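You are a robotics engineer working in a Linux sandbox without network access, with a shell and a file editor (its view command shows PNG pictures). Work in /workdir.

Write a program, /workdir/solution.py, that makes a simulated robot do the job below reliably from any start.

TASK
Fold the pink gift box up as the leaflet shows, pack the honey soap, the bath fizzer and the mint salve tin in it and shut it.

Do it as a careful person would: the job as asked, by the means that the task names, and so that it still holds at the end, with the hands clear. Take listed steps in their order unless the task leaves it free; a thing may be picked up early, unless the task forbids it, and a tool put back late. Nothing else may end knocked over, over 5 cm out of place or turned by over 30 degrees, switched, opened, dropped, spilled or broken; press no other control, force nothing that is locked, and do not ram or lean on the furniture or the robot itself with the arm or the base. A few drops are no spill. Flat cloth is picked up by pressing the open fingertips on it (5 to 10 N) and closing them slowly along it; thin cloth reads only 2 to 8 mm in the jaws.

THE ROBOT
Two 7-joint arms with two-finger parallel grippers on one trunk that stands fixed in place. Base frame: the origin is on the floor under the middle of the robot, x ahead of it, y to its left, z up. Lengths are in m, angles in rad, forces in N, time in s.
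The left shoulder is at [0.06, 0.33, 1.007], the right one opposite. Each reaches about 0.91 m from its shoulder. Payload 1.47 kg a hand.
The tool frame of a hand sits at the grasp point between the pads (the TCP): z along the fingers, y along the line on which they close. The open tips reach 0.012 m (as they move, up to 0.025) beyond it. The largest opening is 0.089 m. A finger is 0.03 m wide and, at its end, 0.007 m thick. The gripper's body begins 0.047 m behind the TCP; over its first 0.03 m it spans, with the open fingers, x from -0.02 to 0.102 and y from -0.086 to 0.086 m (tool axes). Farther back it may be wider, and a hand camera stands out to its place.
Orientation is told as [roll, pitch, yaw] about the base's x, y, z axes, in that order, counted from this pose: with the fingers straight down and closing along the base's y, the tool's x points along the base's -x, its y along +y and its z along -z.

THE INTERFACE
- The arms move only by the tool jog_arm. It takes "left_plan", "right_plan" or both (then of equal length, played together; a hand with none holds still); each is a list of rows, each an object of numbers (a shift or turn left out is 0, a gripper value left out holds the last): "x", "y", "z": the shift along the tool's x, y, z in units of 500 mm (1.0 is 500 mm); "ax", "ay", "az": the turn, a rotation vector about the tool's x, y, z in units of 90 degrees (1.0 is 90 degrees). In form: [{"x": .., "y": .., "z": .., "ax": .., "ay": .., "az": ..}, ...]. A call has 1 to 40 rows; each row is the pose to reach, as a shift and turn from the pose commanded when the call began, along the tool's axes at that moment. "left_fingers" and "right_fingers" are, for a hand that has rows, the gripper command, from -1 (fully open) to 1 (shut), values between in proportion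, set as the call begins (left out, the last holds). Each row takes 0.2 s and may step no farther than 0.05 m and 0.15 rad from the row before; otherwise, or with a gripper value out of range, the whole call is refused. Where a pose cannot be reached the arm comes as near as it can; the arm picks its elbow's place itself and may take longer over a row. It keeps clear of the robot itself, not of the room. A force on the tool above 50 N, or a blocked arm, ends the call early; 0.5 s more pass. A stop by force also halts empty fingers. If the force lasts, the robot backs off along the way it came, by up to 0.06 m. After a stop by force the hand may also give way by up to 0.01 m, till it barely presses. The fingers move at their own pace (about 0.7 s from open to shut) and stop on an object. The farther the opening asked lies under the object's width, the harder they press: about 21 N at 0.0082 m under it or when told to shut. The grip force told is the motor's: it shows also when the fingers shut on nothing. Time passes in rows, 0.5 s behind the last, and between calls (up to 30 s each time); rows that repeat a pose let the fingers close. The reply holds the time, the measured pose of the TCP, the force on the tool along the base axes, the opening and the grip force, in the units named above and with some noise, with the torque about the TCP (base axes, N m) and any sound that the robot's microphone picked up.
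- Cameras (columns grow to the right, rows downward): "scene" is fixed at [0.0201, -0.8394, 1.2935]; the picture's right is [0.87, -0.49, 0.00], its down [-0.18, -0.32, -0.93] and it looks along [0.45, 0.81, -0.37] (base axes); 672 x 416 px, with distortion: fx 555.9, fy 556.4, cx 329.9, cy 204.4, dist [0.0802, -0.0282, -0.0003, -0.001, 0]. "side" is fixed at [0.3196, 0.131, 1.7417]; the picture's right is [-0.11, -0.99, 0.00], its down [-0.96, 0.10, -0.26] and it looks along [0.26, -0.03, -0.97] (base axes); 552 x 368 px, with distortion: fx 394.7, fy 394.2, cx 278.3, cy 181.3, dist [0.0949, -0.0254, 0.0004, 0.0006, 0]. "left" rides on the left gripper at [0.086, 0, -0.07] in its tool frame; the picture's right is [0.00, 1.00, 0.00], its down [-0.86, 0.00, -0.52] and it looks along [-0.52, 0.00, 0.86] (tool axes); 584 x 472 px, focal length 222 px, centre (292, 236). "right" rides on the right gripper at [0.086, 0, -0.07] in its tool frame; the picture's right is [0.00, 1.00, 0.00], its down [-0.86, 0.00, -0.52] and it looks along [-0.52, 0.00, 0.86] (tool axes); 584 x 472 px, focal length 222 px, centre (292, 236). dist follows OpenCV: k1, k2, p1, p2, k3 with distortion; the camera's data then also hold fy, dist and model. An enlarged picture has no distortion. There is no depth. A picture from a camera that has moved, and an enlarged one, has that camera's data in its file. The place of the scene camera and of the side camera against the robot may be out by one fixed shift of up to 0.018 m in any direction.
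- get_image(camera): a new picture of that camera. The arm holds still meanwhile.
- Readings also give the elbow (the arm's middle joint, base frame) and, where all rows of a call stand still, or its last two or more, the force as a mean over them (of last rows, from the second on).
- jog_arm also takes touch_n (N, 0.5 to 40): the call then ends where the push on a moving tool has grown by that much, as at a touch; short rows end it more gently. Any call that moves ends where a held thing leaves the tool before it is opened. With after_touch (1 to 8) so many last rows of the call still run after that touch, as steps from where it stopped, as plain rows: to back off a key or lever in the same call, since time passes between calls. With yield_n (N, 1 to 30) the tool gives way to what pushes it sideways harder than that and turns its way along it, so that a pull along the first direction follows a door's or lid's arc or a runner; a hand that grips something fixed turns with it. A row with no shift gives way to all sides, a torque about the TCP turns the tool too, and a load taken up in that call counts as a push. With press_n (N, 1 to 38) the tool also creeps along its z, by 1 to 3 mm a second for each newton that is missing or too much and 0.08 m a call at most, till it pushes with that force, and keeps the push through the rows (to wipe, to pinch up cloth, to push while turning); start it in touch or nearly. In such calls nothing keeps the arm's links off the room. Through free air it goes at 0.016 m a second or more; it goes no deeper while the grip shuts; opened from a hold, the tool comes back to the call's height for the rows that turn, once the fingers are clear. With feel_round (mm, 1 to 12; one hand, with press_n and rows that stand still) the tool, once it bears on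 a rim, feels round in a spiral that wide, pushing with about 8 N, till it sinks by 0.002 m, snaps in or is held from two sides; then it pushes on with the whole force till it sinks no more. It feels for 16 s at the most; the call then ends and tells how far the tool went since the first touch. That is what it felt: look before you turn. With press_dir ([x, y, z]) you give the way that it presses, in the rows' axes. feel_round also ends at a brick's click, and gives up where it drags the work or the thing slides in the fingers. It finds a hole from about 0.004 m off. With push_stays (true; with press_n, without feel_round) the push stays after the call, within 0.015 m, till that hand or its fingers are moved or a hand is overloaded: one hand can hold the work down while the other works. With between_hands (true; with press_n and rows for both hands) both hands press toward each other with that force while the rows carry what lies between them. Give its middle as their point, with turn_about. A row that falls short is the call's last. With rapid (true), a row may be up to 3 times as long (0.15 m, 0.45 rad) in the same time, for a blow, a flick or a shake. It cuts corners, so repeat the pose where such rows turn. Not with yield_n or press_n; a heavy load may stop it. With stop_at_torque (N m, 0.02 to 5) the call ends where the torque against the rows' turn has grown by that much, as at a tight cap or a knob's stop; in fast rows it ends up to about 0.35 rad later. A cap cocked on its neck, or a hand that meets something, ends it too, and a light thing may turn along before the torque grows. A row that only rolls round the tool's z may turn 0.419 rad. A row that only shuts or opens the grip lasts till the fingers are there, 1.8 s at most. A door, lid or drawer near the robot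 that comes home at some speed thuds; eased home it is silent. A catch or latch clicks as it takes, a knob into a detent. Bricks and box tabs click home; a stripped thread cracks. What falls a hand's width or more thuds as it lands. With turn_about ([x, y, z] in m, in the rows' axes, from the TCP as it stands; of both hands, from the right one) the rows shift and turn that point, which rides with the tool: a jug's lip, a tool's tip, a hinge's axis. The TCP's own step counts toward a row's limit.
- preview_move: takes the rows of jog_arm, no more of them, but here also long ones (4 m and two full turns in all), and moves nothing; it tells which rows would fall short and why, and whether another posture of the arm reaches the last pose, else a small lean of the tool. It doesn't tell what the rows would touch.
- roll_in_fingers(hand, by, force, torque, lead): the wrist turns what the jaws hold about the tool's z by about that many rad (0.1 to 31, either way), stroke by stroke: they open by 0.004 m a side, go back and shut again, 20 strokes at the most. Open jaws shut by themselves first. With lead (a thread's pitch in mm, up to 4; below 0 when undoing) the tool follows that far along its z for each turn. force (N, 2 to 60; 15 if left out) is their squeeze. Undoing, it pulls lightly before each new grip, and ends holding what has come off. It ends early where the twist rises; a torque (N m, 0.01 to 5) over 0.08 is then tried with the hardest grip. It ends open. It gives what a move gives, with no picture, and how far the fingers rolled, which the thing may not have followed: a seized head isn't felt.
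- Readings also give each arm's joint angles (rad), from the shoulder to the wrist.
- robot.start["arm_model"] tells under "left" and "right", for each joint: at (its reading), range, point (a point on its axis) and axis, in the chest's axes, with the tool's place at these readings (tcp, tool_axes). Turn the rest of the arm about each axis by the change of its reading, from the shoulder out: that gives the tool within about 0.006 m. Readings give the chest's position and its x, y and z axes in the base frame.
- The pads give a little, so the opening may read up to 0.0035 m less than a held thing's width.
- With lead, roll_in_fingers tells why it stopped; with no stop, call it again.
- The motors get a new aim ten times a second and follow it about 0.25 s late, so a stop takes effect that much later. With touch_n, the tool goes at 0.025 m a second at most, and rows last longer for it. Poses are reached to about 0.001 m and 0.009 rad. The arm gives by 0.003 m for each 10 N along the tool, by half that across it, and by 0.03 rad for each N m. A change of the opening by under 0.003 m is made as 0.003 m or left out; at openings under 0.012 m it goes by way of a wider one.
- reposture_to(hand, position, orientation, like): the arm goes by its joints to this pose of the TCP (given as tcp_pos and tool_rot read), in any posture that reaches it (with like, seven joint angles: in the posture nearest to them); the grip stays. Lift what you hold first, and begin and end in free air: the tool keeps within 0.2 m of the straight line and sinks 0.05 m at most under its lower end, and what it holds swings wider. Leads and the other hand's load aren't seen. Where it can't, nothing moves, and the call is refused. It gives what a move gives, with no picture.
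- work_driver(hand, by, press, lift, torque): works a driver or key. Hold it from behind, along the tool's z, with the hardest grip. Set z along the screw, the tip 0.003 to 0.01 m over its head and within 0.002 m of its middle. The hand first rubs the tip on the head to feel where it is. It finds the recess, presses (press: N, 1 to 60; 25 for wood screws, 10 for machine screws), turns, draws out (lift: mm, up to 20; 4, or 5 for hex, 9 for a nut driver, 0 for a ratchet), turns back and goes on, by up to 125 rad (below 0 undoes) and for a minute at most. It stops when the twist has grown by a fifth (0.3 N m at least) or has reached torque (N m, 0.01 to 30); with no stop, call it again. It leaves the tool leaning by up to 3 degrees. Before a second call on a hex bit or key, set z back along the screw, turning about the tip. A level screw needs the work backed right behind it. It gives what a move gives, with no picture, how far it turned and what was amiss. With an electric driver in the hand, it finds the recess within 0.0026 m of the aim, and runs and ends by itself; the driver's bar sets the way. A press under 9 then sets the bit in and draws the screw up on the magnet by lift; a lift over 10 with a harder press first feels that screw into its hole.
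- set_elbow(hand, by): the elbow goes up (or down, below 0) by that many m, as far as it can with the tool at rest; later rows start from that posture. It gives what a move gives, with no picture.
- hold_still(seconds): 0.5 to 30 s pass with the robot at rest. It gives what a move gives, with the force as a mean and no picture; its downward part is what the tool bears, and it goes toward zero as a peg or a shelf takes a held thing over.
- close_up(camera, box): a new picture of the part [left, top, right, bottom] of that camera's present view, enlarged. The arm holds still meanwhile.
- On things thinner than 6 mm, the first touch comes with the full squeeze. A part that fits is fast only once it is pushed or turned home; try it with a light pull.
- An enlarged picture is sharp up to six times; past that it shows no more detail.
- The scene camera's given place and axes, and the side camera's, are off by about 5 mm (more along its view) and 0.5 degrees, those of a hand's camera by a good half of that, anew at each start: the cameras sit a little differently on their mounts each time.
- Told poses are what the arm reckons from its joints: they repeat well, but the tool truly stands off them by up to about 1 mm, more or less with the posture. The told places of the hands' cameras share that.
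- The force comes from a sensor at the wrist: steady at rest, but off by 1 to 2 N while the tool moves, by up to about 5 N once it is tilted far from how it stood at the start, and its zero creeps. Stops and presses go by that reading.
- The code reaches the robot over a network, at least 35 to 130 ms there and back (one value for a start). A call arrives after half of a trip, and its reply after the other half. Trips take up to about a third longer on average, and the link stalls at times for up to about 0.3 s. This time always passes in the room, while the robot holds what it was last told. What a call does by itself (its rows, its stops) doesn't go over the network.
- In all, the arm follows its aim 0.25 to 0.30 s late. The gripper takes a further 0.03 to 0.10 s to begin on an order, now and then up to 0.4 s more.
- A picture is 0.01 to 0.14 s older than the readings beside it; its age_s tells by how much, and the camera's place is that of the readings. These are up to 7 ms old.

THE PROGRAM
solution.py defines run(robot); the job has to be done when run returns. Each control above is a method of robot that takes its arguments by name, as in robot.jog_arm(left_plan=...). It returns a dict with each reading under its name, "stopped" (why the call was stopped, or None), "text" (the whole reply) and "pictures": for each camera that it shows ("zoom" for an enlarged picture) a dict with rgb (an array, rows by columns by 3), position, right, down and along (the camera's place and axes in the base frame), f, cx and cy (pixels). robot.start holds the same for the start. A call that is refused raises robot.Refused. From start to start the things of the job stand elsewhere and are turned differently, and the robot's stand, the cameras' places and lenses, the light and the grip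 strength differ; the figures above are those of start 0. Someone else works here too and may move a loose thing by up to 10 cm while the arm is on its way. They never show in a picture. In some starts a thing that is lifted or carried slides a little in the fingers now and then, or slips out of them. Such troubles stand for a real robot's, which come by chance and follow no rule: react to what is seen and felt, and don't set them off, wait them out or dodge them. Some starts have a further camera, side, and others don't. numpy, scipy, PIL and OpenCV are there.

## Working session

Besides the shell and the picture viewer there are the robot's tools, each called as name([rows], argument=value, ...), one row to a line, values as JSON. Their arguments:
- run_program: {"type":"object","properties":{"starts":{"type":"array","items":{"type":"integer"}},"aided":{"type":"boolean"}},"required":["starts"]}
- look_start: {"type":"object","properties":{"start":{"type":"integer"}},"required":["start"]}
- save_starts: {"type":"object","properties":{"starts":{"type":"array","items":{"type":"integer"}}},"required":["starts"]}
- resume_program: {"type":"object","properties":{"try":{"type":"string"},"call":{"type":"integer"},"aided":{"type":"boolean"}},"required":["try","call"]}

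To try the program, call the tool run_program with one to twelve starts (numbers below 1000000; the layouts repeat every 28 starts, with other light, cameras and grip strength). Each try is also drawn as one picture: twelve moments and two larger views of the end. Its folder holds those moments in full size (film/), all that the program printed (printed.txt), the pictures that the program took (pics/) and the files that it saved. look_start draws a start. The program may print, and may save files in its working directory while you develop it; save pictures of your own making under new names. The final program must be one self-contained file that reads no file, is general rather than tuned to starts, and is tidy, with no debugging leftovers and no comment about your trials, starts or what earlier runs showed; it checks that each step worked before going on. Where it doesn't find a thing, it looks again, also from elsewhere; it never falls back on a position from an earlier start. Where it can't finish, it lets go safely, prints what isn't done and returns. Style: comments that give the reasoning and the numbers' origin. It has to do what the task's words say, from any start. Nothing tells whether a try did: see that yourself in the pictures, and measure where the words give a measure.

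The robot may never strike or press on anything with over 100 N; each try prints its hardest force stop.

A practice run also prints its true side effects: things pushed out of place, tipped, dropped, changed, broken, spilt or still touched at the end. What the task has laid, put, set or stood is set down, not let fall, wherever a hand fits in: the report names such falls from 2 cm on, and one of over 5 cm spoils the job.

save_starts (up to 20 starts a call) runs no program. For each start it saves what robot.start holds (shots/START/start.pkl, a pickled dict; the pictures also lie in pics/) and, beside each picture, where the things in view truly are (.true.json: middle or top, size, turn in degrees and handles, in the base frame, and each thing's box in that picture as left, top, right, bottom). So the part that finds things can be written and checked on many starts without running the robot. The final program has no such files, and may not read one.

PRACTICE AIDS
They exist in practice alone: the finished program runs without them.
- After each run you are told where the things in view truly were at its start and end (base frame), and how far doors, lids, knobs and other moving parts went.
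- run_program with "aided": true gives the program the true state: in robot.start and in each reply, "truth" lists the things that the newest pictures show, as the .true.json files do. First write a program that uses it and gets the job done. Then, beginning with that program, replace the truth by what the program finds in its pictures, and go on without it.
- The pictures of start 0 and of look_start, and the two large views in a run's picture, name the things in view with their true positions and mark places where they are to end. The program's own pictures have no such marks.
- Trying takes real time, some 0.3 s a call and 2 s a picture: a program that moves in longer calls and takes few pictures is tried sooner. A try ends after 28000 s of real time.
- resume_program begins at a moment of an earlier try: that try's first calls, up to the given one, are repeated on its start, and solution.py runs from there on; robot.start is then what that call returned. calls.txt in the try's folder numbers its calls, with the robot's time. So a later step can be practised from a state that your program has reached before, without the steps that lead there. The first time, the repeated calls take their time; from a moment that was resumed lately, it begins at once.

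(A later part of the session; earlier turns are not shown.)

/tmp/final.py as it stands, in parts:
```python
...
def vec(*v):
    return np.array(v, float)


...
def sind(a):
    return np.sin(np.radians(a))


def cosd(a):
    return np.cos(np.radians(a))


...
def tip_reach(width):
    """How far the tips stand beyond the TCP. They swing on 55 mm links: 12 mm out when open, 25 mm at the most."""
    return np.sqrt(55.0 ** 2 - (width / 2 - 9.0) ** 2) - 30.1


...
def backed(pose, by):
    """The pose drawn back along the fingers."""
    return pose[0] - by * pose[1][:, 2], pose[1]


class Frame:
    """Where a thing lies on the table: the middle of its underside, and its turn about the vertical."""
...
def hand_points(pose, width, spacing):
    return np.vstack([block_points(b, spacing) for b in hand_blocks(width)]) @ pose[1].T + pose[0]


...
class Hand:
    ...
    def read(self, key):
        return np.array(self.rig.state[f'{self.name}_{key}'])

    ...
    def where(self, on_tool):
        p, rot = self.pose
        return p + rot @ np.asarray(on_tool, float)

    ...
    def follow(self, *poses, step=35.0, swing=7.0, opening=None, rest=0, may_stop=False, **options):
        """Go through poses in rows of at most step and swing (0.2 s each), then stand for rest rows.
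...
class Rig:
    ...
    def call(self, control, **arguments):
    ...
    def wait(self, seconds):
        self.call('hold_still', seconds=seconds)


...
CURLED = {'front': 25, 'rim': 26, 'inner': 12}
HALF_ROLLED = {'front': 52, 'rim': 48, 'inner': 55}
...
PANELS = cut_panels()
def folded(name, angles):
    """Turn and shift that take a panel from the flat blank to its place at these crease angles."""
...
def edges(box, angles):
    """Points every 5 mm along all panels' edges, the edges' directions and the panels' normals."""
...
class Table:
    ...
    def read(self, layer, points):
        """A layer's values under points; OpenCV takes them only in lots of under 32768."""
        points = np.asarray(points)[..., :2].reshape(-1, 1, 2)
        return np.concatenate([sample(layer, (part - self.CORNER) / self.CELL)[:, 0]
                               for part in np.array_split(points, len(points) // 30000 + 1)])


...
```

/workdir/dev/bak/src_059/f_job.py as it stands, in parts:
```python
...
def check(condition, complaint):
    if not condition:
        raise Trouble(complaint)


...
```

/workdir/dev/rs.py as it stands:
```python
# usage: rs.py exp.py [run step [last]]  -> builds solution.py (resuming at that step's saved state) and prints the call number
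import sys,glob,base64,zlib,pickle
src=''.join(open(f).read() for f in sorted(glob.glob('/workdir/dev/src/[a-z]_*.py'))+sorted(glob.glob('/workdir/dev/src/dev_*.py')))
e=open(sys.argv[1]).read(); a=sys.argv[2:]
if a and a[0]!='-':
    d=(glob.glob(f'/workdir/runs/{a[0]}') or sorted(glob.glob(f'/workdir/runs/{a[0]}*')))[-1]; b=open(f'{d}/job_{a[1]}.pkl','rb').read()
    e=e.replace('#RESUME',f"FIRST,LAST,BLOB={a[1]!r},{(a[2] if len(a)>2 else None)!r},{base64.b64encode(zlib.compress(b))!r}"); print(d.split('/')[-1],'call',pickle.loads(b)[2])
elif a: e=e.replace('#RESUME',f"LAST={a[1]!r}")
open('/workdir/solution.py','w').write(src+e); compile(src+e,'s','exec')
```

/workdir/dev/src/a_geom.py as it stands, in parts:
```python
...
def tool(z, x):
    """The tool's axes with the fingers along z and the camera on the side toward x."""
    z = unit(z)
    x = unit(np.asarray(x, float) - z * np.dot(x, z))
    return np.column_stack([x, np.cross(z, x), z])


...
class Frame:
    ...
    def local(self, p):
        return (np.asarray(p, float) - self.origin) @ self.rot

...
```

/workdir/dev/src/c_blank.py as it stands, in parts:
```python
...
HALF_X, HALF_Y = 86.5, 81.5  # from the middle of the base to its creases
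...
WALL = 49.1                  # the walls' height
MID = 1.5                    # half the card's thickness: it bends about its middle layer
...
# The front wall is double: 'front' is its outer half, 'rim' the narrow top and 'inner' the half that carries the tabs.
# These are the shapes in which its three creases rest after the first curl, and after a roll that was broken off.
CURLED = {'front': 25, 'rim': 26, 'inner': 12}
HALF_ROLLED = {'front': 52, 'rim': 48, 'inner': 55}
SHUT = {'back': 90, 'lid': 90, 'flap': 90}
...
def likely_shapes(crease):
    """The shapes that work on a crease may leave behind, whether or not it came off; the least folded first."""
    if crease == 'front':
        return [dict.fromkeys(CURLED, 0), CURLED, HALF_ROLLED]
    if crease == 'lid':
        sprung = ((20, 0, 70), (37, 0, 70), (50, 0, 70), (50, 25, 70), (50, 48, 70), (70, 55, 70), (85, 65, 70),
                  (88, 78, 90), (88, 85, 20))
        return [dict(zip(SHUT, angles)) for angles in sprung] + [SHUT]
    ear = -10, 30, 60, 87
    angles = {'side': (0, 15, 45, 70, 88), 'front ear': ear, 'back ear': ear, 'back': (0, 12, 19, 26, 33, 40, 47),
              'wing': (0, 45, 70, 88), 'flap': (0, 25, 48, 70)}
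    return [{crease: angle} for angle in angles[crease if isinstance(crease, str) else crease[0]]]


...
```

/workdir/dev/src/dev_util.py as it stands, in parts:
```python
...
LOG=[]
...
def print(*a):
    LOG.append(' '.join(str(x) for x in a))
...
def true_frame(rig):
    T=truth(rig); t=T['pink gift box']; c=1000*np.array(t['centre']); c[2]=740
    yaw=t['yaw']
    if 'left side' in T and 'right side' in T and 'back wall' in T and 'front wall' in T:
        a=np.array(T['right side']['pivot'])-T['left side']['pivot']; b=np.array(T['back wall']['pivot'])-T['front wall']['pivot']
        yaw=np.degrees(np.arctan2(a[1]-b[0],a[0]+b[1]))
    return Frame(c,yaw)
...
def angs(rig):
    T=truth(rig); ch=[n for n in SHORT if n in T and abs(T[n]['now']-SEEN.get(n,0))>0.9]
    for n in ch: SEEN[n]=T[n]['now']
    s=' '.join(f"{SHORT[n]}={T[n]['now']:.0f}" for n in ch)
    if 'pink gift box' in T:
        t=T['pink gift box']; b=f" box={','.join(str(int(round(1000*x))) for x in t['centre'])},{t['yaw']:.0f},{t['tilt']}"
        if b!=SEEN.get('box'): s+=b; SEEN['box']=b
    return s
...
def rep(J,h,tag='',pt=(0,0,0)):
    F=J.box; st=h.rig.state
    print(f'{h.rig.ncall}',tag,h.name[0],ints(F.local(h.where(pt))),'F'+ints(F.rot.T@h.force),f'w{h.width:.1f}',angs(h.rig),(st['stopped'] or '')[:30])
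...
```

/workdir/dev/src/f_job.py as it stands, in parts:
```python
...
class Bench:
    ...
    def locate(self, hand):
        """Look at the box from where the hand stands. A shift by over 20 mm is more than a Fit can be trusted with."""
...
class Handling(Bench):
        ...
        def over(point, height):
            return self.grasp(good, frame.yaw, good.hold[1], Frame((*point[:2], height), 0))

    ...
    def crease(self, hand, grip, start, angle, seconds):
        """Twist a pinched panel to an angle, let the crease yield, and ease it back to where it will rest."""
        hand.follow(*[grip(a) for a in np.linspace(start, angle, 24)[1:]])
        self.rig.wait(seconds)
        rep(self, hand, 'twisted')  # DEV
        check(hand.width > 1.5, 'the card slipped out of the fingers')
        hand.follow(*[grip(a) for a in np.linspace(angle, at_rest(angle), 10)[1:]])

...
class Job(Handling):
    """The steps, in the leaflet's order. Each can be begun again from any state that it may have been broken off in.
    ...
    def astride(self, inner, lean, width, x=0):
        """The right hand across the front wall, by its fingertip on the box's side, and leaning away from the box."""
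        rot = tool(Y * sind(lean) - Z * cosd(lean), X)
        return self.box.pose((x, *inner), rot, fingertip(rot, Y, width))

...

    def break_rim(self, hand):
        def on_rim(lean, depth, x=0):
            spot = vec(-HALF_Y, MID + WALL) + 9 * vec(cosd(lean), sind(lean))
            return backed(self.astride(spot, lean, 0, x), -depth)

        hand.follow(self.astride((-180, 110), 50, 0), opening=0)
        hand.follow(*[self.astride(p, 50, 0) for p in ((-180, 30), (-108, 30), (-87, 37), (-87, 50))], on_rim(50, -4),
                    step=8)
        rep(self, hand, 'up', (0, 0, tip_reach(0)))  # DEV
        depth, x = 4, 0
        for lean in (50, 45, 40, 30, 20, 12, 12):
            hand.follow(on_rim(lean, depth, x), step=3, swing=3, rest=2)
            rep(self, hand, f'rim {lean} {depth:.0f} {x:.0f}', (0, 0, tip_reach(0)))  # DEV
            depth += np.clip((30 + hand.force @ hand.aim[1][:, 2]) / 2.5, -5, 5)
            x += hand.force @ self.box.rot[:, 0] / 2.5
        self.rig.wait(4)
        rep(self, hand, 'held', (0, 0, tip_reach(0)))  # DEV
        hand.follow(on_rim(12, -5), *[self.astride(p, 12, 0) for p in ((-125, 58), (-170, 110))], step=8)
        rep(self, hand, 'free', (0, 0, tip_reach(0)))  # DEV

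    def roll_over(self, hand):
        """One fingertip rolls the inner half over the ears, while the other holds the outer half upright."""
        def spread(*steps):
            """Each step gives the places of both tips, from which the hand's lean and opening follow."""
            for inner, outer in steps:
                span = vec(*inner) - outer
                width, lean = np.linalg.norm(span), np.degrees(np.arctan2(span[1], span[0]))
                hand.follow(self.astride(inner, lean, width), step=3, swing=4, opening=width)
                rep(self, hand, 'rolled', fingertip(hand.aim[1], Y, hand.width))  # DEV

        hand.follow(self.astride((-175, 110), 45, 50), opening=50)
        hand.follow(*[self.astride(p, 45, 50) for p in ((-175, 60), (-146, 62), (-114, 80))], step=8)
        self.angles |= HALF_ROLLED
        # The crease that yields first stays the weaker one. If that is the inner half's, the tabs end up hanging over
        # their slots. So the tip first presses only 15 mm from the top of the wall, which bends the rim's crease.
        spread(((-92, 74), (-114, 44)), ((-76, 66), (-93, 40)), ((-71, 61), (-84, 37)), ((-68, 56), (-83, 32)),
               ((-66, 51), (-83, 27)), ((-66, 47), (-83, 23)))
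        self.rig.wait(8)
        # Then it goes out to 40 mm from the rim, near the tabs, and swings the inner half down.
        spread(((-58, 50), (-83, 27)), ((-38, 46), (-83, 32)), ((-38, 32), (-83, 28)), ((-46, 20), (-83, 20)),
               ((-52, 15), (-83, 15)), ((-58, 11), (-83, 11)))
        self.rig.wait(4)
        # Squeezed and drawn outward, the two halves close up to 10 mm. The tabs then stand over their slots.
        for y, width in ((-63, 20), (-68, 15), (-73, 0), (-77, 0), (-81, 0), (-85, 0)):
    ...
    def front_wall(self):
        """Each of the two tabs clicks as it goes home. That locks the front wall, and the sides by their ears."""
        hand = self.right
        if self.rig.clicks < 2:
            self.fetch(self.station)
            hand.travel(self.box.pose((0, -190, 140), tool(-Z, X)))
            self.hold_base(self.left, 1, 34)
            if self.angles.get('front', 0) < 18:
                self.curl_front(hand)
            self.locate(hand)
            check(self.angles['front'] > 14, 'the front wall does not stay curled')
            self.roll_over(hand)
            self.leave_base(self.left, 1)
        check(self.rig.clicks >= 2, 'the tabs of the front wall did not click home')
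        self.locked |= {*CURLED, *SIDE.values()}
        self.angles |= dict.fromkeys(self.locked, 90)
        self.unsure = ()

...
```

```bash
cd /workdir && sed -n 222,300p runs/061_start1125/calls.txt | cut -c1-110; grep -n "def hand_points" -A22 dev/src/a_geom.py; grep -n "def fingertip" -A8 dev/src/a_geom.py; grep -n "def the_goods" -A16 dev/src/*.py
```

```text
222 434.7 s jog_arm
223 437.8 s jog_arm
224 446.4 s jog_arm
225 448.1 s jog_arm
226 453.6 s hold_still
227 457.0 s jog_arm
228 457.1 s get_image
229 460.2 s jog_arm
230 464.2 s jog_arm
231 466.6 s jog_arm
232 468.6 s jog_arm
233 469.9 s jog_arm
234 470.9 s jog_arm
235 471.9 s jog_arm
236 473.5 s jog_arm
237 482.1 s hold_still
238 483.5 s jog_arm
239 485.6 s jog_arm
240 487.0 s jog_arm
241 488.3 s jog_arm
242 489.1 s jog_arm
243 490.7 s jog_arm
244 491.6 s jog_arm
245 492.6 s jog_arm
246 497.1 s hold_still
247 499.6 s jog_arm
248 500.5 s jog_arm
249 502.5 s jog_arm
250 503.9 s jog_arm
251 506.3 s jog_arm
252 507.1 s jog_arm
253 509.2 s jog_arm
254 510.4 s jog_arm
255 511.8 s jog_arm
256 512.6 s jog_arm
257 515.1 s jog_arm
258 516.1 s jog_arm
259 517.1 s jog_arm
260 518.7 s jog_arm
261 521.6 s jog_arm
262 522.4 s jog_arm
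263 523.6 s jog_arm
264 525.6 s jog_arm
265 527.3 s jog_arm
266 528.9 s jog_arm
267 530.7 s jog_arm
268 533.1 s reposture_to
269 534.9 s reposture_to
270 537.4 s reposture_to
271 537.4 s get_image
272 540.5 s reposture_to
273 542.9 s reposture_to
274 545.4 s reposture_to
275 546.7 s jog_arm
276 550.6 s jog_arm
277 553.0 s jog_arm
278 554.5 s jog_arm
279 555.9 s jog_arm
280 556.0 s get_image
281 558.5 s jog_arm
282 563.1 s jog_arm
283 565.6 s jog_arm
284 567.6 s jog_arm
285 568.8 s jog_arm
286 569.9 s jog_arm
287 571.5 s jog_arm
288 572.5 s jog_arm
289 581.1 s hold_still
290 582.5 s jog_arm
291 584.6 s jog_arm
292 586.0 s jog_arm
293 588.1 s jog_arm
294 589.1 s jog_arm
295 590.2 s jog_arm
296 594.7 s hold_still
297 596.2 s jog_arm
298 597.6 s jog_arm
299 599.0 s jog_arm
300 600.6 s jog_arm
201:def hand_points(pose, width, spacing):
202-    return np.vstack([block_points(b, spacing) for b in hand_blocks(width)]) @ pose[1].T + pose[0]
203-
204-
205-def gap_to_hand(points, pose, width):
206-    """How near the nearest of the points comes to a hand in this pose."""
207-    local = ((points - pose[0]) @ pose[1])[:, None]
208-    blocks = hand_blocks(width)
209-    outside = np.maximum(np.maximum(blocks[:, :, 0] - local, local - blocks[:, :, 1]), 0)
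210-    return np.sqrt((outside ** 2).sum(-1).min())
72:def fingertip(rot, toward, width):
73-    """In the tool's frame, the inner edge of that fingertip which lies farther toward a direction."""
74-    return vec(0, np.sign(rot[:, 1] @ toward) * width / 2, tip_reach(width))
75-
76-
77-def placed(point, rot, on_tool):
78-    """The pose that brings a point of the tool to a point in the room."""
79-    return np.asarray(point, float) - rot @ np.asarray(on_tool, float), rot
80-
dev/src/d_sight.py:320:def the_goods():
dev/src/d_sight.py-321-    """The berths leave room along the box's x for the fingers, and along the walls for the lid's wings and flap."""
dev/src/d_sight.py-322-    return [Good('honey soap', (75, 46, 20), -76, 0.3, (-36, 0)),
dev/src/d_sight.py-323-            Good('mint salve tin', (47, 47, 19), -127, 0.15, (35, 31)),
dev/src/d_sight.py-324-            Good('bath fizzer', (50, 50, 20), 57, 0.2, (35, -26))]
```

```bash
cd /workdir && cat > /tmp/c1.py <<'E'
import glob
src=''.join(open(f).read() for f in sorted(glob.glob('/workdir/dev/src/[a-z]_*.py')))
exec(src)
class J: box=Frame((0,0,0),0)
for p,lean,w in (((-180,30),50,0),((-165,35),50,0),((-108,30),50,0),((-175,60),45,50),((-146,62),45,50),((-190,2),0,40)):
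    pose=Job.astride(J,p,lean,w)
    P=hand_points(pose,w,3)
    out=P[(P[:,1]<-225)|(abs(P[:,0])>45)]
    print(p,lean,'min z',P[:,2].min().round(1),'outside cleared',out[out[:,2].argmin()].round(1) if len(out) else None)
for name,a in (('curled',CURLED),('low',{'front':14,'rim':13,'inner':5}),('half',HALF_ROLLED)):
    for n in ('front','rim','inner'):
        rot,sh=folded(n,a); y=min(q[1] for q in PANELS[n][3]); print(name,n,(rot@vec(0,y,0)+sh).round(1))
E
python3 /tmp/c1.py
```

```text
(-180, 30) 50 min z 25.2 outside cleared [ -10.  -255.7   26.9]
(-165, 35) 50 min z 30.2 outside cleared [ -10.  -240.7   31.9]
(-108, 30) 50 min z 25.2 outside cleared [ -25.  -225.3   60.5]
(-175, 60) 45 min z 20.2 outside cleared [  -8.3 -225.7   22. ]
(-146, 62) 45 min z 22.2 outside cleared [ -10.  -253.5   33.7]
(-190, 2) 0 min z 2.0 outside cleared [ -15.5 -230.     2. ]
curled front [   0.  -126.6   20.9]
curled rim [   0.  -131.4   26.5]
curled inner [   0.  -152.8   68.6]
low front [   0.  -129.5   11.9]
low rim [   0.  -135.8   15.1]
low inner [   0.  -175.7   40. ]
half front [   0.  -112.9   39.3]
half rim [   0.  -112.    47.1]
half inner [  0.  -68.7  68. ]
```

```bash
cd /workdir && python3 - <<'E'
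p='dev/src/f_job.py'; s=open(p).read()
a=s.index("    def break_rim(self, hand):"); b=s.index("    def roll_over(self, hand):")
s=s[:a]+'''    def break_rim(self, hand):
        """Bend the rim's crease by itself, so that it is the one that gives in the roll.

        A crease that has yielded takes a third less to bend again (0.16 N m against 0.22). Were that true only of the
        inner half's, all of the roll would go into it, and the tabs would end up hanging over their slots. So the ends
        of the shut fingers press on the rim's far corner, where they have no lever on that crease.
        """
        def on_rim(lean, depth, x=0):
            """The ends span 12.6 mm, so with their middle 8 mm from the crease they may be 4 mm off either way."""
            spot = vec(-HALF_Y, MID + WALL) + 8 * vec(cosd(lean), sind(lean))
            return backed(self.astride(spot, lean, 0, x), -depth)

        # First the wall is pushed up from below till the ears stop it.
        hand.follow(self.astride((-185, 110), 50, 0), opening=0)
        hand.follow(*[self.astride(p, 50, 0) for p in ((-185, 30), (-108, 30), (-87, 37), (-87, 50))], on_rim(50, -4),
                    step=8)
        rep(self, hand, 'up', (0, 0, tip_reach(0)))  # DEV
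        # The rim is 6.7 mm wide, so it yields at 28 N. The fingers right themselves as it goes over. Their depth is
        # corrected toward that force, and their place along the rim toward no sideways force, at 2.5 N for each mm.
        depth, x = 4, 0
        for lean in (50, 45, 40, 30, 20, 12, 12):
            hand.follow(on_rim(lean, depth, x), step=3, swing=3, rest=2)
            rep(self, hand, f'rim {lean} {depth:.0f} {x:.0f}', (0, 0, tip_reach(0)))  # DEV
            depth += np.clip((28 + hand.force @ hand.aim[1][:, 2]) / 2.5, -5, 5)
            x += hand.force @ self.box.rot[:, 0] / 2.5
        self.rig.wait(4)
        rep(self, hand, 'held', (0, 0, tip_reach(0)))  # DEV
        hand.follow(on_rim(12, -5), self.astride((-125, 58), 12, 0), self.astride((-185, 110), 0, 0), step=8)
        rep(self, hand, 'free', (0, 0, tip_reach(0)))  # DEV
        self.angles |= RIM_BROKEN | {'inner': self.angles['inner']}

'''+s[b:]
s=s.replace('''        # The crease that yields first stays the weaker one. If that is the inner half's, the tabs end up hanging over
        # their slots. So the tip first presses only 15 mm from the top of the wall, which bends the rim's crease.
''','''        # To keep the bend in the rim's crease, the tip first presses only 15 mm from the top of the wall.
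''')
s=s.replace('''            check(self.angles['front'] > 14, 'the front wall does not stay curled')
            self.roll_over(hand)
''','''            check(self.angles['front'] > 14, 'the front wall does not stay curled')
            self.break_rim(hand)
            self.locate(hand)
            check(self.angles['front'] > 35, 'the front wall does not stay up')
            self.roll_over(hand)
''')
open(p,'w').write(s)
p='dev/src/c_blank.py'; s=open(p).read()
s=s.replace('''# These are the shapes in which its three creases rest after the first curl, and after a roll that was broken off.
CURLED = {'front': 25, 'rim': 26, 'inner': 12}
''','''# Its creases rest in these shapes after the first curl, after the press on the rim, and after a roll that was given up.
CURLED = {'front': 25, 'rim': 26, 'inner': 12}
RIM_BROKEN = {'front': 52, 'rim': 42, 'inner': 12}
''')
s=s.replace("return [dict.fromkeys(CURLED, 0), CURLED, HALF_ROLLED]","return [dict.fromkeys(CURLED, 0), CURLED, RIM_BROKEN, HALF_ROLLED]")
open(p,'w').write(s)
E
cat > dev/e16.py <<'E'
OFF=(0,0,0)
#RESUME
def run(robot):
    J=Job(robot); rig=J.rig; h=J.right
    rig.call('get_image',camera='scene'); t=true_frame(rig)
    print('state',angs(rig))
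    J.box=Frame(t.origin+OFF,t.yaw); J.angles=dict(CURLED)
    try: J.break_rim(h); t2=true_frame(rig); J.box=t2; J.roll_over(h)
    except Exception: print('Traceback',traceback.format_exc()[-500:])
    open('log.txt','w').write('\n'.join(LOG)+'\n')
E
sed -i 's/^OFF=.*/OFF=(0,3.5,0)/' dev/e16.py; python3 dev/rs.py dev/e16.py
```

```text
(no output)
```

resume_program(try="061_start1125", call=228, aided=true)

```text
start 1125: the program ran to its end; ended at 554 s after 42 calls; force stops 0; side effects: gift box is still touched; picture: runs/065_start1125/film.png
truly, at the start (base frame, m): pink gift box middle [0.58, 0.18, 0.741], turned -21.0 degrees; honey soap middle [0.601, -0.079, 0.75], turned 67.0 degrees; pink gift box inside top [0.581, 0.181, 0.743], turned -21.0 degrees; bath fizzer middle [0.53, -0.171, 0.75], turned -113.0 degrees; mint salve tin middle [0.699, -0.148, 0.749], turned 121.0 degrees; pink gift box left front ear middle [0.438, 0.118, 0.741], turned to -0.0 degrees (shut 90.0, open 0.0); pink gift box left side middle [0.476, 0.219, 0.741], turned to 0.0 degrees (shut 90.0, open 0.0); pink gift box front wall middle [0.543, 0.08, 0.741], turned to -0.0 degrees (shut 90.0, open 0.0); pink gift box wall top middle [0.533, 0.054, 0.741], turned to -0.0 degrees (shut 90.0, open 0.0); pink gift box inner wall middle [0.523, 0.028, 0.741], turned to 0.0 degrees (shut 90.0, open 0.0); pink gift box left back ear middle [0.513, 0.318, 0.741], turned to 0.0 degrees (shut 90.0, open 0.0); pink gift box back wall middle [0.617, 0.279, 0.741], turned to -0.0 degrees (shut 90.0, open 0.0); pink gift box right front ear middle [0.646, 0.04, 0.741], turned to -0.0 degrees (shut 90.0, open 0.0); pink gift box right side middle [0.684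, 0.141, 0.741], turned to 0.0 degrees (shut 90.0, open 0.0); pink gift box left lid wing middle [0.559, 0.412, 0.741], turned to 0.0 degrees (shut 90.0, open 0.0); pink gift box right back ear middle [0.721, 0.24, 0.741], turned to 0.0 degrees (shut 90.0, open 0.0)
truly, at the end (base frame, m): pink gift box middle [0.519, 0.108, 0.741], turned -1.0 degrees; honey soap middle [0.625, -0.237, 0.75], turned 45.0 degrees; pink gift box inside top [0.519, 0.109, 0.743], turned -1.0 degrees; bath fizzer middle [0.53, -0.171, 0.75], turned -113.0 degrees; mint salve tin middle [0.699, -0.148, 0.749], turned 121.0 degrees; pink gift box inner wall middle [0.517, 0.021, 0.811], turned to 41.2 degrees (shut 90.0, open 0.0); pink gift box back wall middle [0.521, 0.214, 0.742], turned to 0.0 degrees (shut 90.0, open 0.0); pink gift box wall top middle [0.517, 0.005, 0.789], turned to 24.5 degrees (shut 90.0, open 0.0); pink gift box left side middle [0.431, 0.11, 0.766], turned to 87.2 degrees (shut 90.0, open 0.0); pink gift box right side middle [0.606, 0.106, 0.766], turned to 87.7 degrees (shut 90.0, open 0.0); pink gift box front wall middle [0.517, 0.016, 0.764], turned to 64.9 degrees (shut 90.0, open 0.0); pink gift box left back ear middle [0.43, 0.215, 0.766], turned to -7.2 degrees (shut 90.0, open 0.0); pink gift box right back ear middle [0.613, 0.211, 0.766], turned to -8.4 degrees (shut 90.0, open 0.0); pink gift box left front ear middle [0.459, 0.03, 0.767], turned to 88.3 degrees (shut 90.0, open 0.0); pink gift box right front ear middle [0.575, 0.027, 0.767], turned to 88.3 degrees (shut 90.0, open 0.0); pink gift box lid middle [0.524, 0.315, 0.742], turned to -0.0 degrees (shut 90.0, open 0.0)
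truly, parts that move: pink gift box left front ear turns from 90 (shut) to 0 (open) degrees: -0 at the start, -0 to 153 on the way, 88.3 at the end; pink gift box left side turns from 90 (shut) to 0 (open) degrees: 0 at the start, 0 to 89.8 on the way, 87.2 at the end; pink gift box front wall turns from 90 (shut) to 0 (open) degrees: -0 at the start, -0 to 112.1 on the way, 64.9 at the end; pink gift box wall top turns from 90 (shut) to 0 (open) degrees: -0 at the start, -0 to 46.3 on the way, 24.5 at the end; pink gift box inner wall turns from 90 (shut) to 0 (open) degrees: 0 at the start, 0 to 75 on the way, 41.2 at the end; pink gift box left back ear turns from 90 (shut) to 0 (open) degrees: 0 at the start, -9.9 to 0 on the way, -7.2 at the end; pink gift box back wall turns from 90 (shut) to 0 (open) degrees: -0 at the start, -0 to -0 on the way, 0 at the end; pink gift box right front ear turns from 90 (shut) to 0 (open) degrees: -0 at the start, -0 to 153.1 on the way, 88.3 at the end
```

```bash
cd /workdir && cat runs/065*/log.txt
```

```text
state RS=88 LS=87 RFE=87 LFE=87 RBE=-12 LBE=-10 FW=24 WT=13 IW=23 box=518,108,741,-1,0
3 up r 1,-82,59 F0,-4,2 w0.0 RFE=90 LFE=90 FW=91 WT=20 IW=24 
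4 rim 50 4 0 r 2,-80,58 F-5,-12,12 w0.0 RS=87 RFE=111 LFE=111 WT=27 
5 rim 45 9 -2 r 2,-78,58 F-5,-14,16 w0.0 RFE=118 LFE=118 FW=92 WT=36 box=518,109,741,-1,0 
6 rim 40 11 -4 r 2,-77,57 F-2,-14,18 w0.0 LS=86 RFE=126 LFE=125 WT=46 
7 rim 30 13 -5 r 2,-67,55 F3,-2,16 w0.0 RS=72 LS=70 RFE=150 LFE=143 FW=103 WT=39 
8 rim 20 18 -4 r 2,-64,53 F-1,-1,23 w0.0 RS=68 LS=67 RFE=152 LFE=150 FW=107 WT=45 
9 rim 12 21 -4 r 2,-62,52 F1,2,25 w0.0 RS=65 LS=64 LFE=152 RBE=-10 FW=109 WT=46 
10 rim 12 22 -4 r 2,-61,52 F-1,3,26 w0.0 RS=63 LS=63 RFE=153 LBE=-9 FW=110 IW=23 
11 held r 2,-59,51 F1,6,24 w0.0 RS=59 LS=59 RBE=-8 LBE=-7 FW=112 WT=45 IW=22 
12 free r 1,-185,111 F0,1,0 w0.0 RS=71 LS=70 RFE=91 LFE=91 RBE=-8 FW=65 WT=24 box=518,108,741,-1,0 
15 rolled r 0,-93,74 F1,1,1 w36.9 FW=68 
16 rolled r 0,-77,67 F-0,1,3 w31.2 FW=82 WT=27 IW=28 
17 rolled r 0,-72,63 F0,1,5 w28.1 RS=72 LS=71 RFE=96 LFE=96 FW=86 WT=31 IW=31 
18 rolled r 1,-68,61 F-1,1,10 w28.9 RS=74 LS=74 RFE=101 LFE=102 FW=89 WT=35 IW=34 
19 rolled r 1,-65,59 F-2,2,14 w29.6 RS=76 LS=76 RFE=107 LFE=108 FW=92 WT=36 IW=36 
20 rolled r 1,-63,57 F-2,3,15 w31.5 RS=78 LS=78 RFE=111 LFE=112 FW=94 WT=38 IW=38 
22 rolled r 1,-62,57 F-4,-6,14 w35.0 RS=80 LS=79 RFE=113 LFE=114 WT=42 box=519,108,741,-1,0 
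23 rolled r 2,-37,51 F1,2,6 w49.8 RFE=117 LFE=117 WT=43 
24 rolled r 2,-37,39 F-2,-2,11 w48.6 WT=42 IW=41 
25 rolled r 4,-48,26 F0,-4,10 w41.0 RFE=114 LFE=114 WT=38 IW=38 
26 rolled r 4,-51,24 F-2,-5,14 w38.0 RFE=109 LFE=109 WT=40 IW=41 
27 rolled r 4,-56,22 F-3,-5,19 w34.6 RFE=103 LFE=104 FW=90 WT=39 IW=50 
34 squeezed r 4,-69,19 F4,7,10 w32.3 RS=83 LS=83 RFE=87 LFE=87 FW=78 IW=67 
35 clicks 0 r 4,-68,15 F-6,1,30 w32.7 RS=84 LS=84 WT=37 IW=74 
41 clicks 0 r 1,-75,51 F-6,-2,19 w0.0 RS=90 LS=90 RFE=89 LFE=89 FW=70 WT=46 IW=75 
```

```bash
cd /workdir && python3 - <<'E'
p='dev/src/f_job.py'; s=open(p).read()
a=s.index("        def on_rim(lean, depth, x=0):"); b=s.index("    def roll_over(self, hand):")
s=s[:a]+'''        hand.follow(self.poker((0, -185, 110), 30), opening=0, rest=3)
        zero = hand.force
        hand.follow(*[self.poker((0, y, z), 50) for y, z in ((-185, 35), (-104, 35), (-83, 42), (-83, 55), (-78, 62))],
                    step=8)
        rep(self, hand, 'up', (0, 0, tip_reach(0)))  # DEV
        aim = vec(0, -78, 62)
        for lean, y, newtons in ((45, -75, 7), (38, -74, 12), (30, -73, 17), (24, -72, 22), (20, -71, 27), (16, -70, 30),
                                 (14, -70, 30)):
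            push = (zero - hand.force) @ self.box.rot
            short = y - self.box.local(hand.where(upper_edge(hand.aim[1])))[1]
            aim += (-push[0] / 2.5, min(short, (7 - push[1]) / 2.5), -np.clip((newtons + push[2]) / 2, -4, 4))
            hand.follow(self.poker(aim, lean), step=3, swing=3, rest=2)
            rep(self, hand, f'rim {lean} {aim}', upper_edge(hand.aim[1]))  # DEV
        self.rig.wait(4)
        rep(self, hand, 'held', upper_edge(hand.aim[1]))  # DEV
        hand.follow(*[self.poker((0, y, z), 14) for y, z in ((-76, 59), (-120, 60))], self.poker((0, -180, 110), 1), step=8)
        rep(self, hand, 'free', (0, 0, tip_reach(0)))  # DEV
        self.angles |= RIM_BROKEN | {'inner': self.angles['inner']}

    def poker(self, spot, lean):
        """The shut right hand, leaning away from the box's front, by its tips' upper edge."""
        rot = tool(Y * sind(lean) - Z * cosd(lean), X)
        return self.box.pose(spot, rot, upper_edge(rot))

'''+s[b:]
open(p,'w').write(s)
p='dev/src/a_geom.py'; s=open(p).read()
s=s.replace('''def placed(point, rot, on_tool):''','''def upper_edge(rot):
    """In the tool's frame, the higher of the shut fingertips' two outer edges. A tip is 6.3 mm thick."""
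    return vec(0, 6.3 * np.sign(rot[2, 1]), tip_reach(0))


def placed(point, rot, on_tool):''')
open(p,'w').write(s)
E
sed -i 's/^OFF=.*/OFF=(0,0,0)/' dev/e16.py; python3 dev/rs.py dev/e16.py
```

```text
(no output)
```

resume_program(try="061_start1125", call=228, aided=true)

```text
start 1125: the program ran to its end; ended at 541 s after 40 calls; force stops 0; side effects: gift box is still touched; picture: runs/066_start1125/film.png
truly, at the start (base frame, m): pink gift box middle [0.58, 0.18, 0.741], turned -21.0 degrees; honey soap middle [0.601, -0.079, 0.75], turned 67.0 degrees; pink gift box inside top [0.581, 0.181, 0.743], turned -21.0 degrees; bath fizzer middle [0.53, -0.171, 0.75], turned -113.0 degrees; mint salve tin middle [0.699, -0.148, 0.749], turned 121.0 degrees; pink gift box left front ear middle [0.438, 0.118, 0.741], turned to -0.0 degrees (shut 90.0, open 0.0); pink gift box left side middle [0.476, 0.219, 0.741], turned to 0.0 degrees (shut 90.0, open 0.0); pink gift box front wall middle [0.543, 0.08, 0.741], turned to -0.0 degrees (shut 90.0, open 0.0); pink gift box wall top middle [0.533, 0.054, 0.741], turned to -0.0 degrees (shut 90.0, open 0.0); pink gift box inner wall middle [0.523, 0.028, 0.741], turned to 0.0 degrees (shut 90.0, open 0.0); pink gift box left back ear middle [0.513, 0.318, 0.741], turned to 0.0 degrees (shut 90.0, open 0.0); pink gift box back wall middle [0.617, 0.279, 0.741], turned to -0.0 degrees (shut 90.0, open 0.0); pink gift box right front ear middle [0.646, 0.04, 0.741], turned to -0.0 degrees (shut 90.0, open 0.0); pink gift box right side middle [0.684, 0.141, 0.741], turned to 0.0 degrees (shut 90.0, open 0.0); pink gift box left lid wing middle [0.559, 0.412, 0.741], turned to 0.0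 degrees (shut 90.0, open 0.0); pink gift box right back ear middle [0.721, 0.24, 0.741], turned to 0.0 degrees (shut 90.0, open 0.0)
truly, at the end (base frame, m): pink gift box middle [0.518, 0.108, 0.741], turned -1.0 degrees; honey soap middle [0.625, -0.237, 0.75], turned 45.0 degrees; pink gift box inside top [0.519, 0.11, 0.743], turned -1.0 degrees; bath fizzer middle [0.53, -0.171, 0.75], turned -113.0 degrees; mint salve tin middle [0.699, -0.148, 0.749], turned 121.0 degrees; pink gift box back wall middle [0.521, 0.214, 0.742], turned to 0.0 degrees (shut 90.0, open 0.0); pink gift box inner wall middle [0.516, 0.017, 0.797], turned to 70.9 degrees (shut 90.0, open 0.0); pink gift box wall top middle [0.516, -0.004, 0.784], turned to 32.3 degrees (shut 90.0, open 0.0); pink gift box left side middle [0.431, 0.11, 0.766], turned to 87.1 degrees (shut 90.0, open 0.0); pink gift box right side middle [0.606, 0.106, 0.766], turned to 87.7 degrees (shut 90.0, open 0.0); pink gift box front wall middle [0.516, 0.011, 0.761], turned to 51.8 degrees (shut 90.0, open 0.0); pink gift box left back ear middle [0.429, 0.215, 0.766], turned to -9.9 degrees (shut 90.0, open 0.0); pink gift box right back ear middle [0.614, 0.211, 0.766], turned to -11.6 degrees (shut 90.0, open 0.0); pink gift box left front ear middle [0.458, 0.03, 0.767], turned to 87.3 degrees (shut 90.0, open 0.0); pink gift box right front ear middle [0.575, 0.027, 0.767], turned to 86.7 degrees (shut 90.0, open 0.0); pink gift box lid middle [0.523, 0.315, 0.742], turned to -0.0 degrees (shut 90.0, open 0.0)
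truly, parts that move: pink gift box left front ear turns from 90 (shut) to 0 (open) degrees: -0 at the start, -0 to 111.2 on the way, 87.3 at the end; pink gift box left side turns from 90 (shut) to 0 (open) degrees: 0 at the start, 0 to 90.2 on the way, 87.1 at the end; pink gift box front wall turns from 90 (shut) to 0 (open) degrees: -0 at the start, -0 to 91.3 on the way, 51.8 at the end; pink gift box wall top turns from 90 (shut) to 0 (open) degrees: -0 at the start, -0 to 60.1 on the way, 32.3 at the end; pink gift box inner wall turns from 90 (shut) to 0 (open) degrees: 0 at the start, 0 to 121.8 on the way, 70.9 at the end; pink gift box left back ear turns from 90 (shut) to 0 (open) degrees: 0 at the start, -9.9 to 0 on the way, -9.9 at the end; pink gift box back wall turns from 90 (shut) to 0 (open) degrees: -0 at the start, -0 to -0 on the way, 0 at the end; pink gift box right front ear turns from 90 (shut) to 0 (open) degrees: -0 at the start, -0 to 111.1 on the way, 86.7 at the end
```

```bash
cd /workdir && cat runs/066*/log.txt
```

```text
state RS=88 LS=87 RFE=87 LFE=87 RBE=-12 LBE=-10 FW=24 WT=13 IW=23 box=518,108,741,-1,0
3 up r 0,-82,58 F0,-0,1 w0.0 RFE=90 LFE=90 FW=89 WT=15 IW=24 
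4 rim 45 [ -0.  -75.7  58.6] r 1,-77,61 F-1,-2,6 w0.0 FW=90 WT=17 
5 rim 38 [ -0.4 -74.1  55.1] r 1,-77,60 F-4,-5,10 w0.0 WT=21 
6 rim 30 [ -2.  -73.6  51.4] r 2,-78,57 F-1,-6,10 w0.0 RFE=92 LFE=92 WT=24 
7 rim 24 [ -2.5 -73.6  47.4] r 2,-78,54 F-0,-8,12 w0.0 RFE=94 LFE=94 WT=22 
8 rim 20 [ -2.9 -74.1  43.4] r 3,-80,52 F-1,-10,14 w0.0 RFE=102 LFE=102 WT=19 IW=25 
9 rim 16 [ -3.3 -75.5  39.4] r 3,-80,51 F-2,-10,18 w0.0 RS=87 RFE=105 LFE=105 WT=23 IW=28 
10 rim 14 [ -4.2 -76.9  35.4] r 3,-81,49 F-2,-10,22 w0.0 RFE=110 LFE=110 WT=29 
11 held r 3,-81,48 F-1,-10,20 w0.0 RFE=111 LFE=111 
12 free r 1,-187,110 F0,0,0 w0.0 RFE=87 LFE=87 FW=52 WT=15 IW=27 
15 rolled r 1,-92,75 F-0,0,2 w37.6 FW=71 WT=16 IW=28 
16 rolled r 1,-77,68 F-0,0,4 w31.2 RFE=89 LFE=89 FW=84 WT=20 IW=32 
17 rolled r 1,-71,64 F0,1,6 w28.1 FW=88 WT=23 IW=36 
18 rolled r 1,-67,61 F-1,1,10 w28.9 RFE=90 LFE=90 FW=90 WT=27 IW=41 
19 rolled r 1,-66,59 F-3,-2,14 w30.0 WT=32 IW=47 
20 rolled r 1,-65,56 F-4,-2,15 w33.1 WT=37 IW=56 
22 rolled r 1,-59,53 F1,-0,5 w34.6 RFE=91 LFE=92 WT=41 IW=59 
23 rolled r 0,-38,48 F0,0,3 w47.5 WT=40 IW=62 
24 rolled r 0,-38,33 F1,-0,3 w44.8 WT=46 IW=75 
ALARM stopped in row 4 (right hand): the held thing left the tool;
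26 rolled r 1,-47,23 F-0,-3,6 w36.1 IW=93 
27 rolled r 2,-52,18 F1,-2,6 w30.8 WT=44 IW=103 
28 rolled r 2,-58,15 F-1,-3,8 w25.5 IW=111 
32 squeezed r 1,-74,11 F2,-1,3 w9.1 RFE=90 LFE=90 WT=58 IW=122 
33 clicks 0 r 1,-74,11 F-11,-10,31 w9.1 RS=88 WT=60 IW=120 
39 clicks 0 r 0,-75,52 F-6,-2,18 w0.0 RS=90 LS=90 RFE=92 LFE=93 FW=53 WT=36 IW=86 
```

```bash
cd /workdir && for d in runs/052* runs/053* runs/062*; do [ -f $d/log.txt ] && { echo -n "$(basename $d) "; grep -m1 -B1 ' rolled ' $d/log.txt | head -1 | cut -c1-90 | tr '\n' '|'; grep -m1 -B3 ' rolled ' $d/log.txt | grep free | cut -c1-110 | sed 's/.*w[0-9.]* //' | tr '\n' '|';  grep ' rolled ' $d/log.txt | sed -n '4,6p' | sed 's/.*rolled r //' | sed 's/R[A-Z]*=[-0-9]* //g; s/L[A-Z]*=[-0-9]* //g; s/ w[0-9.]*//' | tr '\n' '|'; echo; }; done
```

```text
052_start10 240 see29 r 147 0.87 err -1.1,-0.5,0.0 WT~25(20) IW~11(14)|FW=25 WT=20 IW=14 |
052_start11 255 see31 r 138 0.87 err -2.3,-0.3,0.0 WT~25(29) IW~11(6)|FW=24 WT=29 IW=6 |
052_start2 242 see29 r 130 0.92 err 1.2,-0.4,-0.1 WT~25(35) IW~11(0)|FW=24 WT=35 IW=0 |
052_start22 217 see26 r 147 0.91 err 0.3,-1.2,-0.4 WT~26(30) IW~12(6)|FW=24 WT=30 IW=6 |
052_start26 218 see27 r 121 0.87 err 1.3,-1.4,-0.0 WT~25(28)|FW=22 WT=28 IW=9 |
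052_start3 254 see30 r 131 0.72 err -0.2,-0.5,-0.3 FW~23(31) WT~25(10)|FW=31 WT=10 IW=13 |
052_start4 242 see29 r 133 0.88 err -0.1,-1.6,-0.2 |FW=24 WT=26 IW=10 |
052_start5 239 see29 r 123 0.86 err -0.7,1.1,0.0 WT~25(30) IW~11(5)|FW=25 WT=30 IW=5 box=517,107,741,-1,0 |
052_start7 228 see28 r 155 0.92 err -0.7,0.9,-0.4 WT~25(28)|FW=24 WT=28 IW=9 box=520,107,741,0,0 |
052_start9 
053_start14 243 see29 r 128 0.86 err -2.4,-0.6,0.1 FW~24(27) WT~25(20)|FW=27 WT=20 IW=10 |
053_start15 206 see26 r 122 0.84 err -0.9,2.2,-0.1 WT~25(31) IW~11(5)|FW=24 WT=31 IW=5 box=519,109,741,0,0 |
053_start16 231 see28 r 127 0.85 err 0.6,-0.8,0.4 WT~25(37) IW~11(0)|FW=22 WT=37 IW=0 |
053_start17 ALARM stopped in row 3 (right hand): the held thing left the tool;|FW=26 WT=24 IW=8 |
053_start18 226 see28 r 146 0.88 err 1.8,-1.7,0.1 WT~25(33) IW~12(6)|FW=22 WT=33 IW=6 |
053_start19 227 see27 r 126 0.92 err 1.4,-1.1,-0.3 |FW=23 WT=26 IW=11 |
053_start20 254 see30 r 151 0.88 err -0.5,1.0,0.0 WT~25(22)|FW=26 WT=22 IW=9 |
053_start21 251 see30 r 138 0.86 err 1.1,0.5,0.1 |FW=25 WT=23 IW=12 |
053_start23 238 see29 r 145 0.81 err 1.3,-0.3,-0.1 FW~24(32) WT~25(10)|RFE=87 LFE=87 FW=32 WT=10 IW=11 |
053_start24 235 see28 r 140 0.86 err 0.1,-0.5,-0.3 WT~25(28) IW~11(6)|FW=24 WT=28 IW=6 |
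053_start25 252 see31 r 119 0.86 err 1.1,0.2,0.0 FW~24(26) IW~11(7)|FW=26 WT=24 IW=7 |
053_start9 255 see30 r 124 0.87 err 0.8,-1.7,0.3 |FW=23 WT=27 IW=10 |
062_start1120 247 see31 r 140 0.92 err -0.2,-2.3,0.1 |FW=22 WT=25 IW=13 box=520,103,741,0,0 |1,-67,59 F-2,-2,6 FW=90 WT=45 IW=19 |1,-65,55 F-1,-3,8 WT=58 IW=23 |1,-64,53 F-2,-1,10 WT=69 |
062_start1125 226 see28 r 139 0.87 err -1.1,-1.9,0.1 |FW=22 WT=26 IW=12 |1,-67,62 F0,0,8 FW=89 WT=48 |1,-65,54 F0,-1,9 FW=90 WT=65 IW=22 |1,-64,51 F1,-0,10 WT=78 |
```

```bash
cd /workdir && python3 - <<'E'
p='dev/src/f_job.py'; s=open(p).read()
a=s.index("        hand.follow(self.poker((0, -185, 110), 30), opening=0, rest=3)"); b=s.index("        self.rig.wait(4)\n        rep(self, hand, 'held'")
s=s[:a]+'''        hand.follow(self.poker((0, -185, 110), 20), opening=0, rest=3)
        zero = hand.force
        hand.follow(*[self.poker((0, y, z), 50) for y, z in ((-185, 35), (-104, 35), (-83, 42), (-83, 55), (-74, 66))],
                    step=8)
        rep(self, hand, 'up', upper_edge(hand.aim[1]))  # DEV
        aim = vec(0, -68, 58)
        hand.follow(self.poker((0, -69, 63), 35), self.poker(aim, 20), step=2, swing=3, rest=2)
        rep(self, hand, 'on', upper_edge(hand.aim[1]))  # DEV
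        for _ in range(7):
            x, y, z = (zero - hand.force) @ self.box.rot
            short = -70.5 - self.box.local(hand.where(upper_edge(hand.aim[1])))[1]
            aim += (-x / 2.5, min(short, (8 - y) / 2.5), -min((30 + z) / 2, 4))
            hand.follow(self.poker(aim, 20), step=2, rest=2)
            rep(self, hand, f'rim {aim}', upper_edge(hand.aim[1]))  # DEV
'''+s[b:]
s=s.replace("hand.follow(*[self.poker((0, y, z), 14) for y, z in ((-76, 59), (-120, 60))], self.poker((0, -180, 110), 1), step=8)","hand.follow(*[self.poker((0, y, z), 20) for y, z in ((-74, 61), (-120, 60))], self.poker((0, -180, 110), 1), step=8)")
open(p,'w').write(s)
E
python3 dev/rs.py dev/e16.py
```

```text
(no output)
```

resume_program(try="061_start1125", call=228, aided=true)

```text
start 1125: the program ran to its end; ended at 553 s after 46 calls; force stops 0; side effects: gift box is still touched; picture: runs/067_start1125/film.png
truly, at the start (base frame, m): pink gift box middle [0.58, 0.18, 0.741], turned -21.0 degrees; honey soap middle [0.601, -0.079, 0.75], turned 67.0 degrees; pink gift box inside top [0.581, 0.181, 0.743], turned -21.0 degrees; bath fizzer middle [0.53, -0.171, 0.75], turned -113.0 degrees; mint salve tin middle [0.699, -0.148, 0.749], turned 121.0 degrees; pink gift box left front ear middle [0.438, 0.118, 0.741], turned to -0.0 degrees (shut 90.0, open 0.0); pink gift box left side middle [0.476, 0.219, 0.741], turned to 0.0 degrees (shut 90.0, open 0.0); pink gift box front wall middle [0.543, 0.08, 0.741], turned to -0.0 degrees (shut 90.0, open 0.0); pink gift box wall top middle [0.533, 0.054, 0.741], turned to -0.0 degrees (shut 90.0, open 0.0); pink gift box inner wall middle [0.523, 0.028, 0.741], turned to 0.0 degrees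 (shut 90.0, open 0.0); pink gift box left back ear middle [0.513, 0.318, 0.741], turned to 0.0 degrees (shut 90.0, open 0.0); pink gift box back wall middle [0.617, 0.279, 0.741], turned to -0.0 degrees (shut 90.0, open 0.0); pink gift box right front ear middle [0.646, 0.04, 0.741], turned to -0.0 degrees (shut 90.0, open 0.0); pink gift box right side middle [0.684, 0.141, 0.741], turned to 0.0 degrees (shut 90.0, open 0.0); pink gift box left lid wing middle [0.559, 0.412, 0.741], turned to 0.0 degrees (shut 90.0, open 0.0); pink gift box right back ear middle [0.721, 0.24, 0.741], turned to 0.0 degrees (shut 90.0, open 0.0)
truly, at the end (base frame, m): pink gift box middle [0.518, 0.105, 0.741], turned -2.0 degrees; honey soap middle [0.625, -0.237, 0.75], turned 45.0 degrees; pink gift box inside top [0.518, 0.107, 0.743], turned -2.0 degrees; bath fizzer middle [0.53, -0.171, 0.75], turned -113.0 degrees; mint salve tin middle [0.699, -0.148, 0.749], turned 121.0 degrees; pink gift box back wall middle [0.521, 0.212, 0.742], turned to 0.0 degrees (shut 90.0, open 0.0); pink gift box wall top middle [0.515, 0.027, 0.791], turned to 88.6 degrees (shut 90.0, open 0.0); pink gift box left side middle [0.431, 0.108, 0.766], turned to 89.7 degrees (shut 90.0, open 0.0); pink gift box right side middle [0.604, 0.103, 0.766], turned to 89.8 degrees (shut 90.0, open 0.0); pink gift box inner wall middle [0.515, 0.031, 0.767], turned to 90.5 degrees (shut 90.0, open 0.0); pink gift box front wall middle [0.515, 0.023, 0.766], turned to 89.4 degrees (shut 90.0, open 0.0); pink gift box left back ear middle [0.429, 0.213, 0.766], turned to -9.9 degrees (shut 90.0, open 0.0); pink gift box right back ear middle [0.613, 0.208, 0.766], turned to -11.6 degrees (shut 90.0, open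 0.0); pink gift box right front ear middle [0.573, 0.025, 0.766], turned to 89.6 degrees (shut 90.0, open 0.0); pink gift box left front ear middle [0.458, 0.029, 0.766], turned to 89.6 degrees (shut 90.0, open 0.0); pink gift box lid middle [0.524, 0.312, 0.742], turned to -0.0 degrees (shut 90.0, open 0.0)
truly, parts that move: pink gift box left front ear turns from 90 (shut) to 0 (open) degrees: -0 at the start, -0 to 92.6 on the way, 89.6 at the end; pink gift box left side turns from 90 (shut) to 0 (open) degrees: 0 at the start, 0 to 90.3 on the way, 89.7 at the end; pink gift box front wall turns from 90 (shut) to 0 (open) degrees: -0 at the start, -0 to 90.6 on the way, 89.4 at the end; pink gift box wall top turns from 90 (shut) to 0 (open) degrees: -0 at the start, -0 to 97.9 on the way, 88.6 at the end; pink gift box inner wall turns from 90 (shut) to 0 (open) degrees: 0 at the start, 0 to 109.6 on the way, 90.5 at the end; pink gift box left back ear turns from 90 (shut) to 0 (open) degrees: 0 at the start, -9.9 to 0 on the way, -9.9 at the end; pink gift box back wall turns from 90 (shut) to 0 (open) degrees: -0 at the start, -0 to -0 on the way, 0 at the end; pink gift box right front ear turns from 90 (shut) to 0 (open) degrees: -0 at the start, -0 to 91.7 on the way, 89.6 at the end
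```

```bash
cd /workdir && cat runs/067*/log.txt
```

```text
state RS=88 LS=87 RFE=87 LFE=87 RBE=-12 LBE=-10 FW=24 WT=13 IW=23 box=518,108,741,-1,0
3 up r 0,-74,66 F-0,-1,1 w0.0 RFE=90 LFE=90 FW=90 WT=15 IW=24 
4 on r 1,-69,62 F-2,-3,8 w0.0 WT=27 IW=35 
5 rim [ -0.8 -69.5  54. ] r 1,-69,62 F-2,-3,12 w0.0 WT=29 IW=36 
6 rim [ -1.6 -71.4  50. ] r 1,-68,61 F-2,-0,16 w0.0 WT=30 
7 rim [ -2.6 -73.6  46. ] r 1,-69,61 F-2,2,21 w0.0 WT=32 
8 rim [ -3.4 -75.5  42. ] r 1,-70,60 F-3,2,25 w0.0 FW=88 WT=39 
9 rim [ -4.8 -76.5  39. ] r 1,-73,56 F-1,-1,24 w0.0 RFE=89 LFE=89 FW=81 WT=77 IW=28 
10 rim [ -5.4 -73.8  35.6] r 1,-70,55 F-1,-1,26 w0.0 RS=90 LS=90 FW=84 WT=89 IW=26 
11 rim [ -5.9 -74.3  33. ] r 1,-70,55 F-3,-1,30 w0.0 IW=24 
12 held r 1,-70,55 F-1,0,28 w0.0 WT=90 
13 free r 1,-187,110 F-0,0,0 w0.0 RS=88 LS=87 RFE=87 LFE=87 FW=52 WT=52 
16 rolled r -0,-93,74 F0,1,1 w36.9  
17 rolled r 0,-77,66 F0,-0,1 w30.8 RFE=88 FW=76 
18 rolled r 0,-73,62 F-0,-1,2 w27.7 LFE=89 FW=84 
19 rolled r 0,-70,58 F-0,-2,4 w28.5 RFE=89 FW=87 WT=54 
20 rolled r 0,-67,54 F-1,-1,6 w28.5 LFE=90 FW=88 WT=66 IW=28 
21 rolled r 0,-67,52 F-2,-3,9 w30.0 WT=72 IW=31 
23 rolled r -1,-60,50 F-0,-0,3 w33.4  
24 rolled r -0,-40,46 F1,-0,1 w46.7 FW=87 IW=33 
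ALARM stopped in row 4 (right hand): the held thing left the tool;
26 rolled r -0,-38,33 F-1,-1,2 w46.0 LS=88 FW=88 WT=81 IW=38 
ALARM stopped in row 4 (right hand): the held thing left the tool;
28 rolled r 1,-46,22 F0,-2,5 w36.9 RS=90 LS=90 RFE=92 LFE=93 FW=90 WT=92 IW=44 
ALARM stopped in row 2 (right hand): the held thing left the tool;
30 rolled r 2,-52,18 F1,-1,5 w30.8 RFE=90 LFE=91 WT=97 IW=48 
31 rolled r 1,-58,16 F1,-2,7 w24.7 WT=98 IW=57 
38 squeezed r 0,-76,15 F3,11,3 w9.5 RFE=90 LFE=90 WT=70 IW=110 box=518,106,741,-2,0 
39 clicks 0 r 0,-76,15 F-10,2,29 w9.5 WT=77 IW=103 
45 clicks 2 r 1,-77,52 F-5,-4,17 w0.0 WT=89 IW=90 box=518,105,741,-2,0 
```

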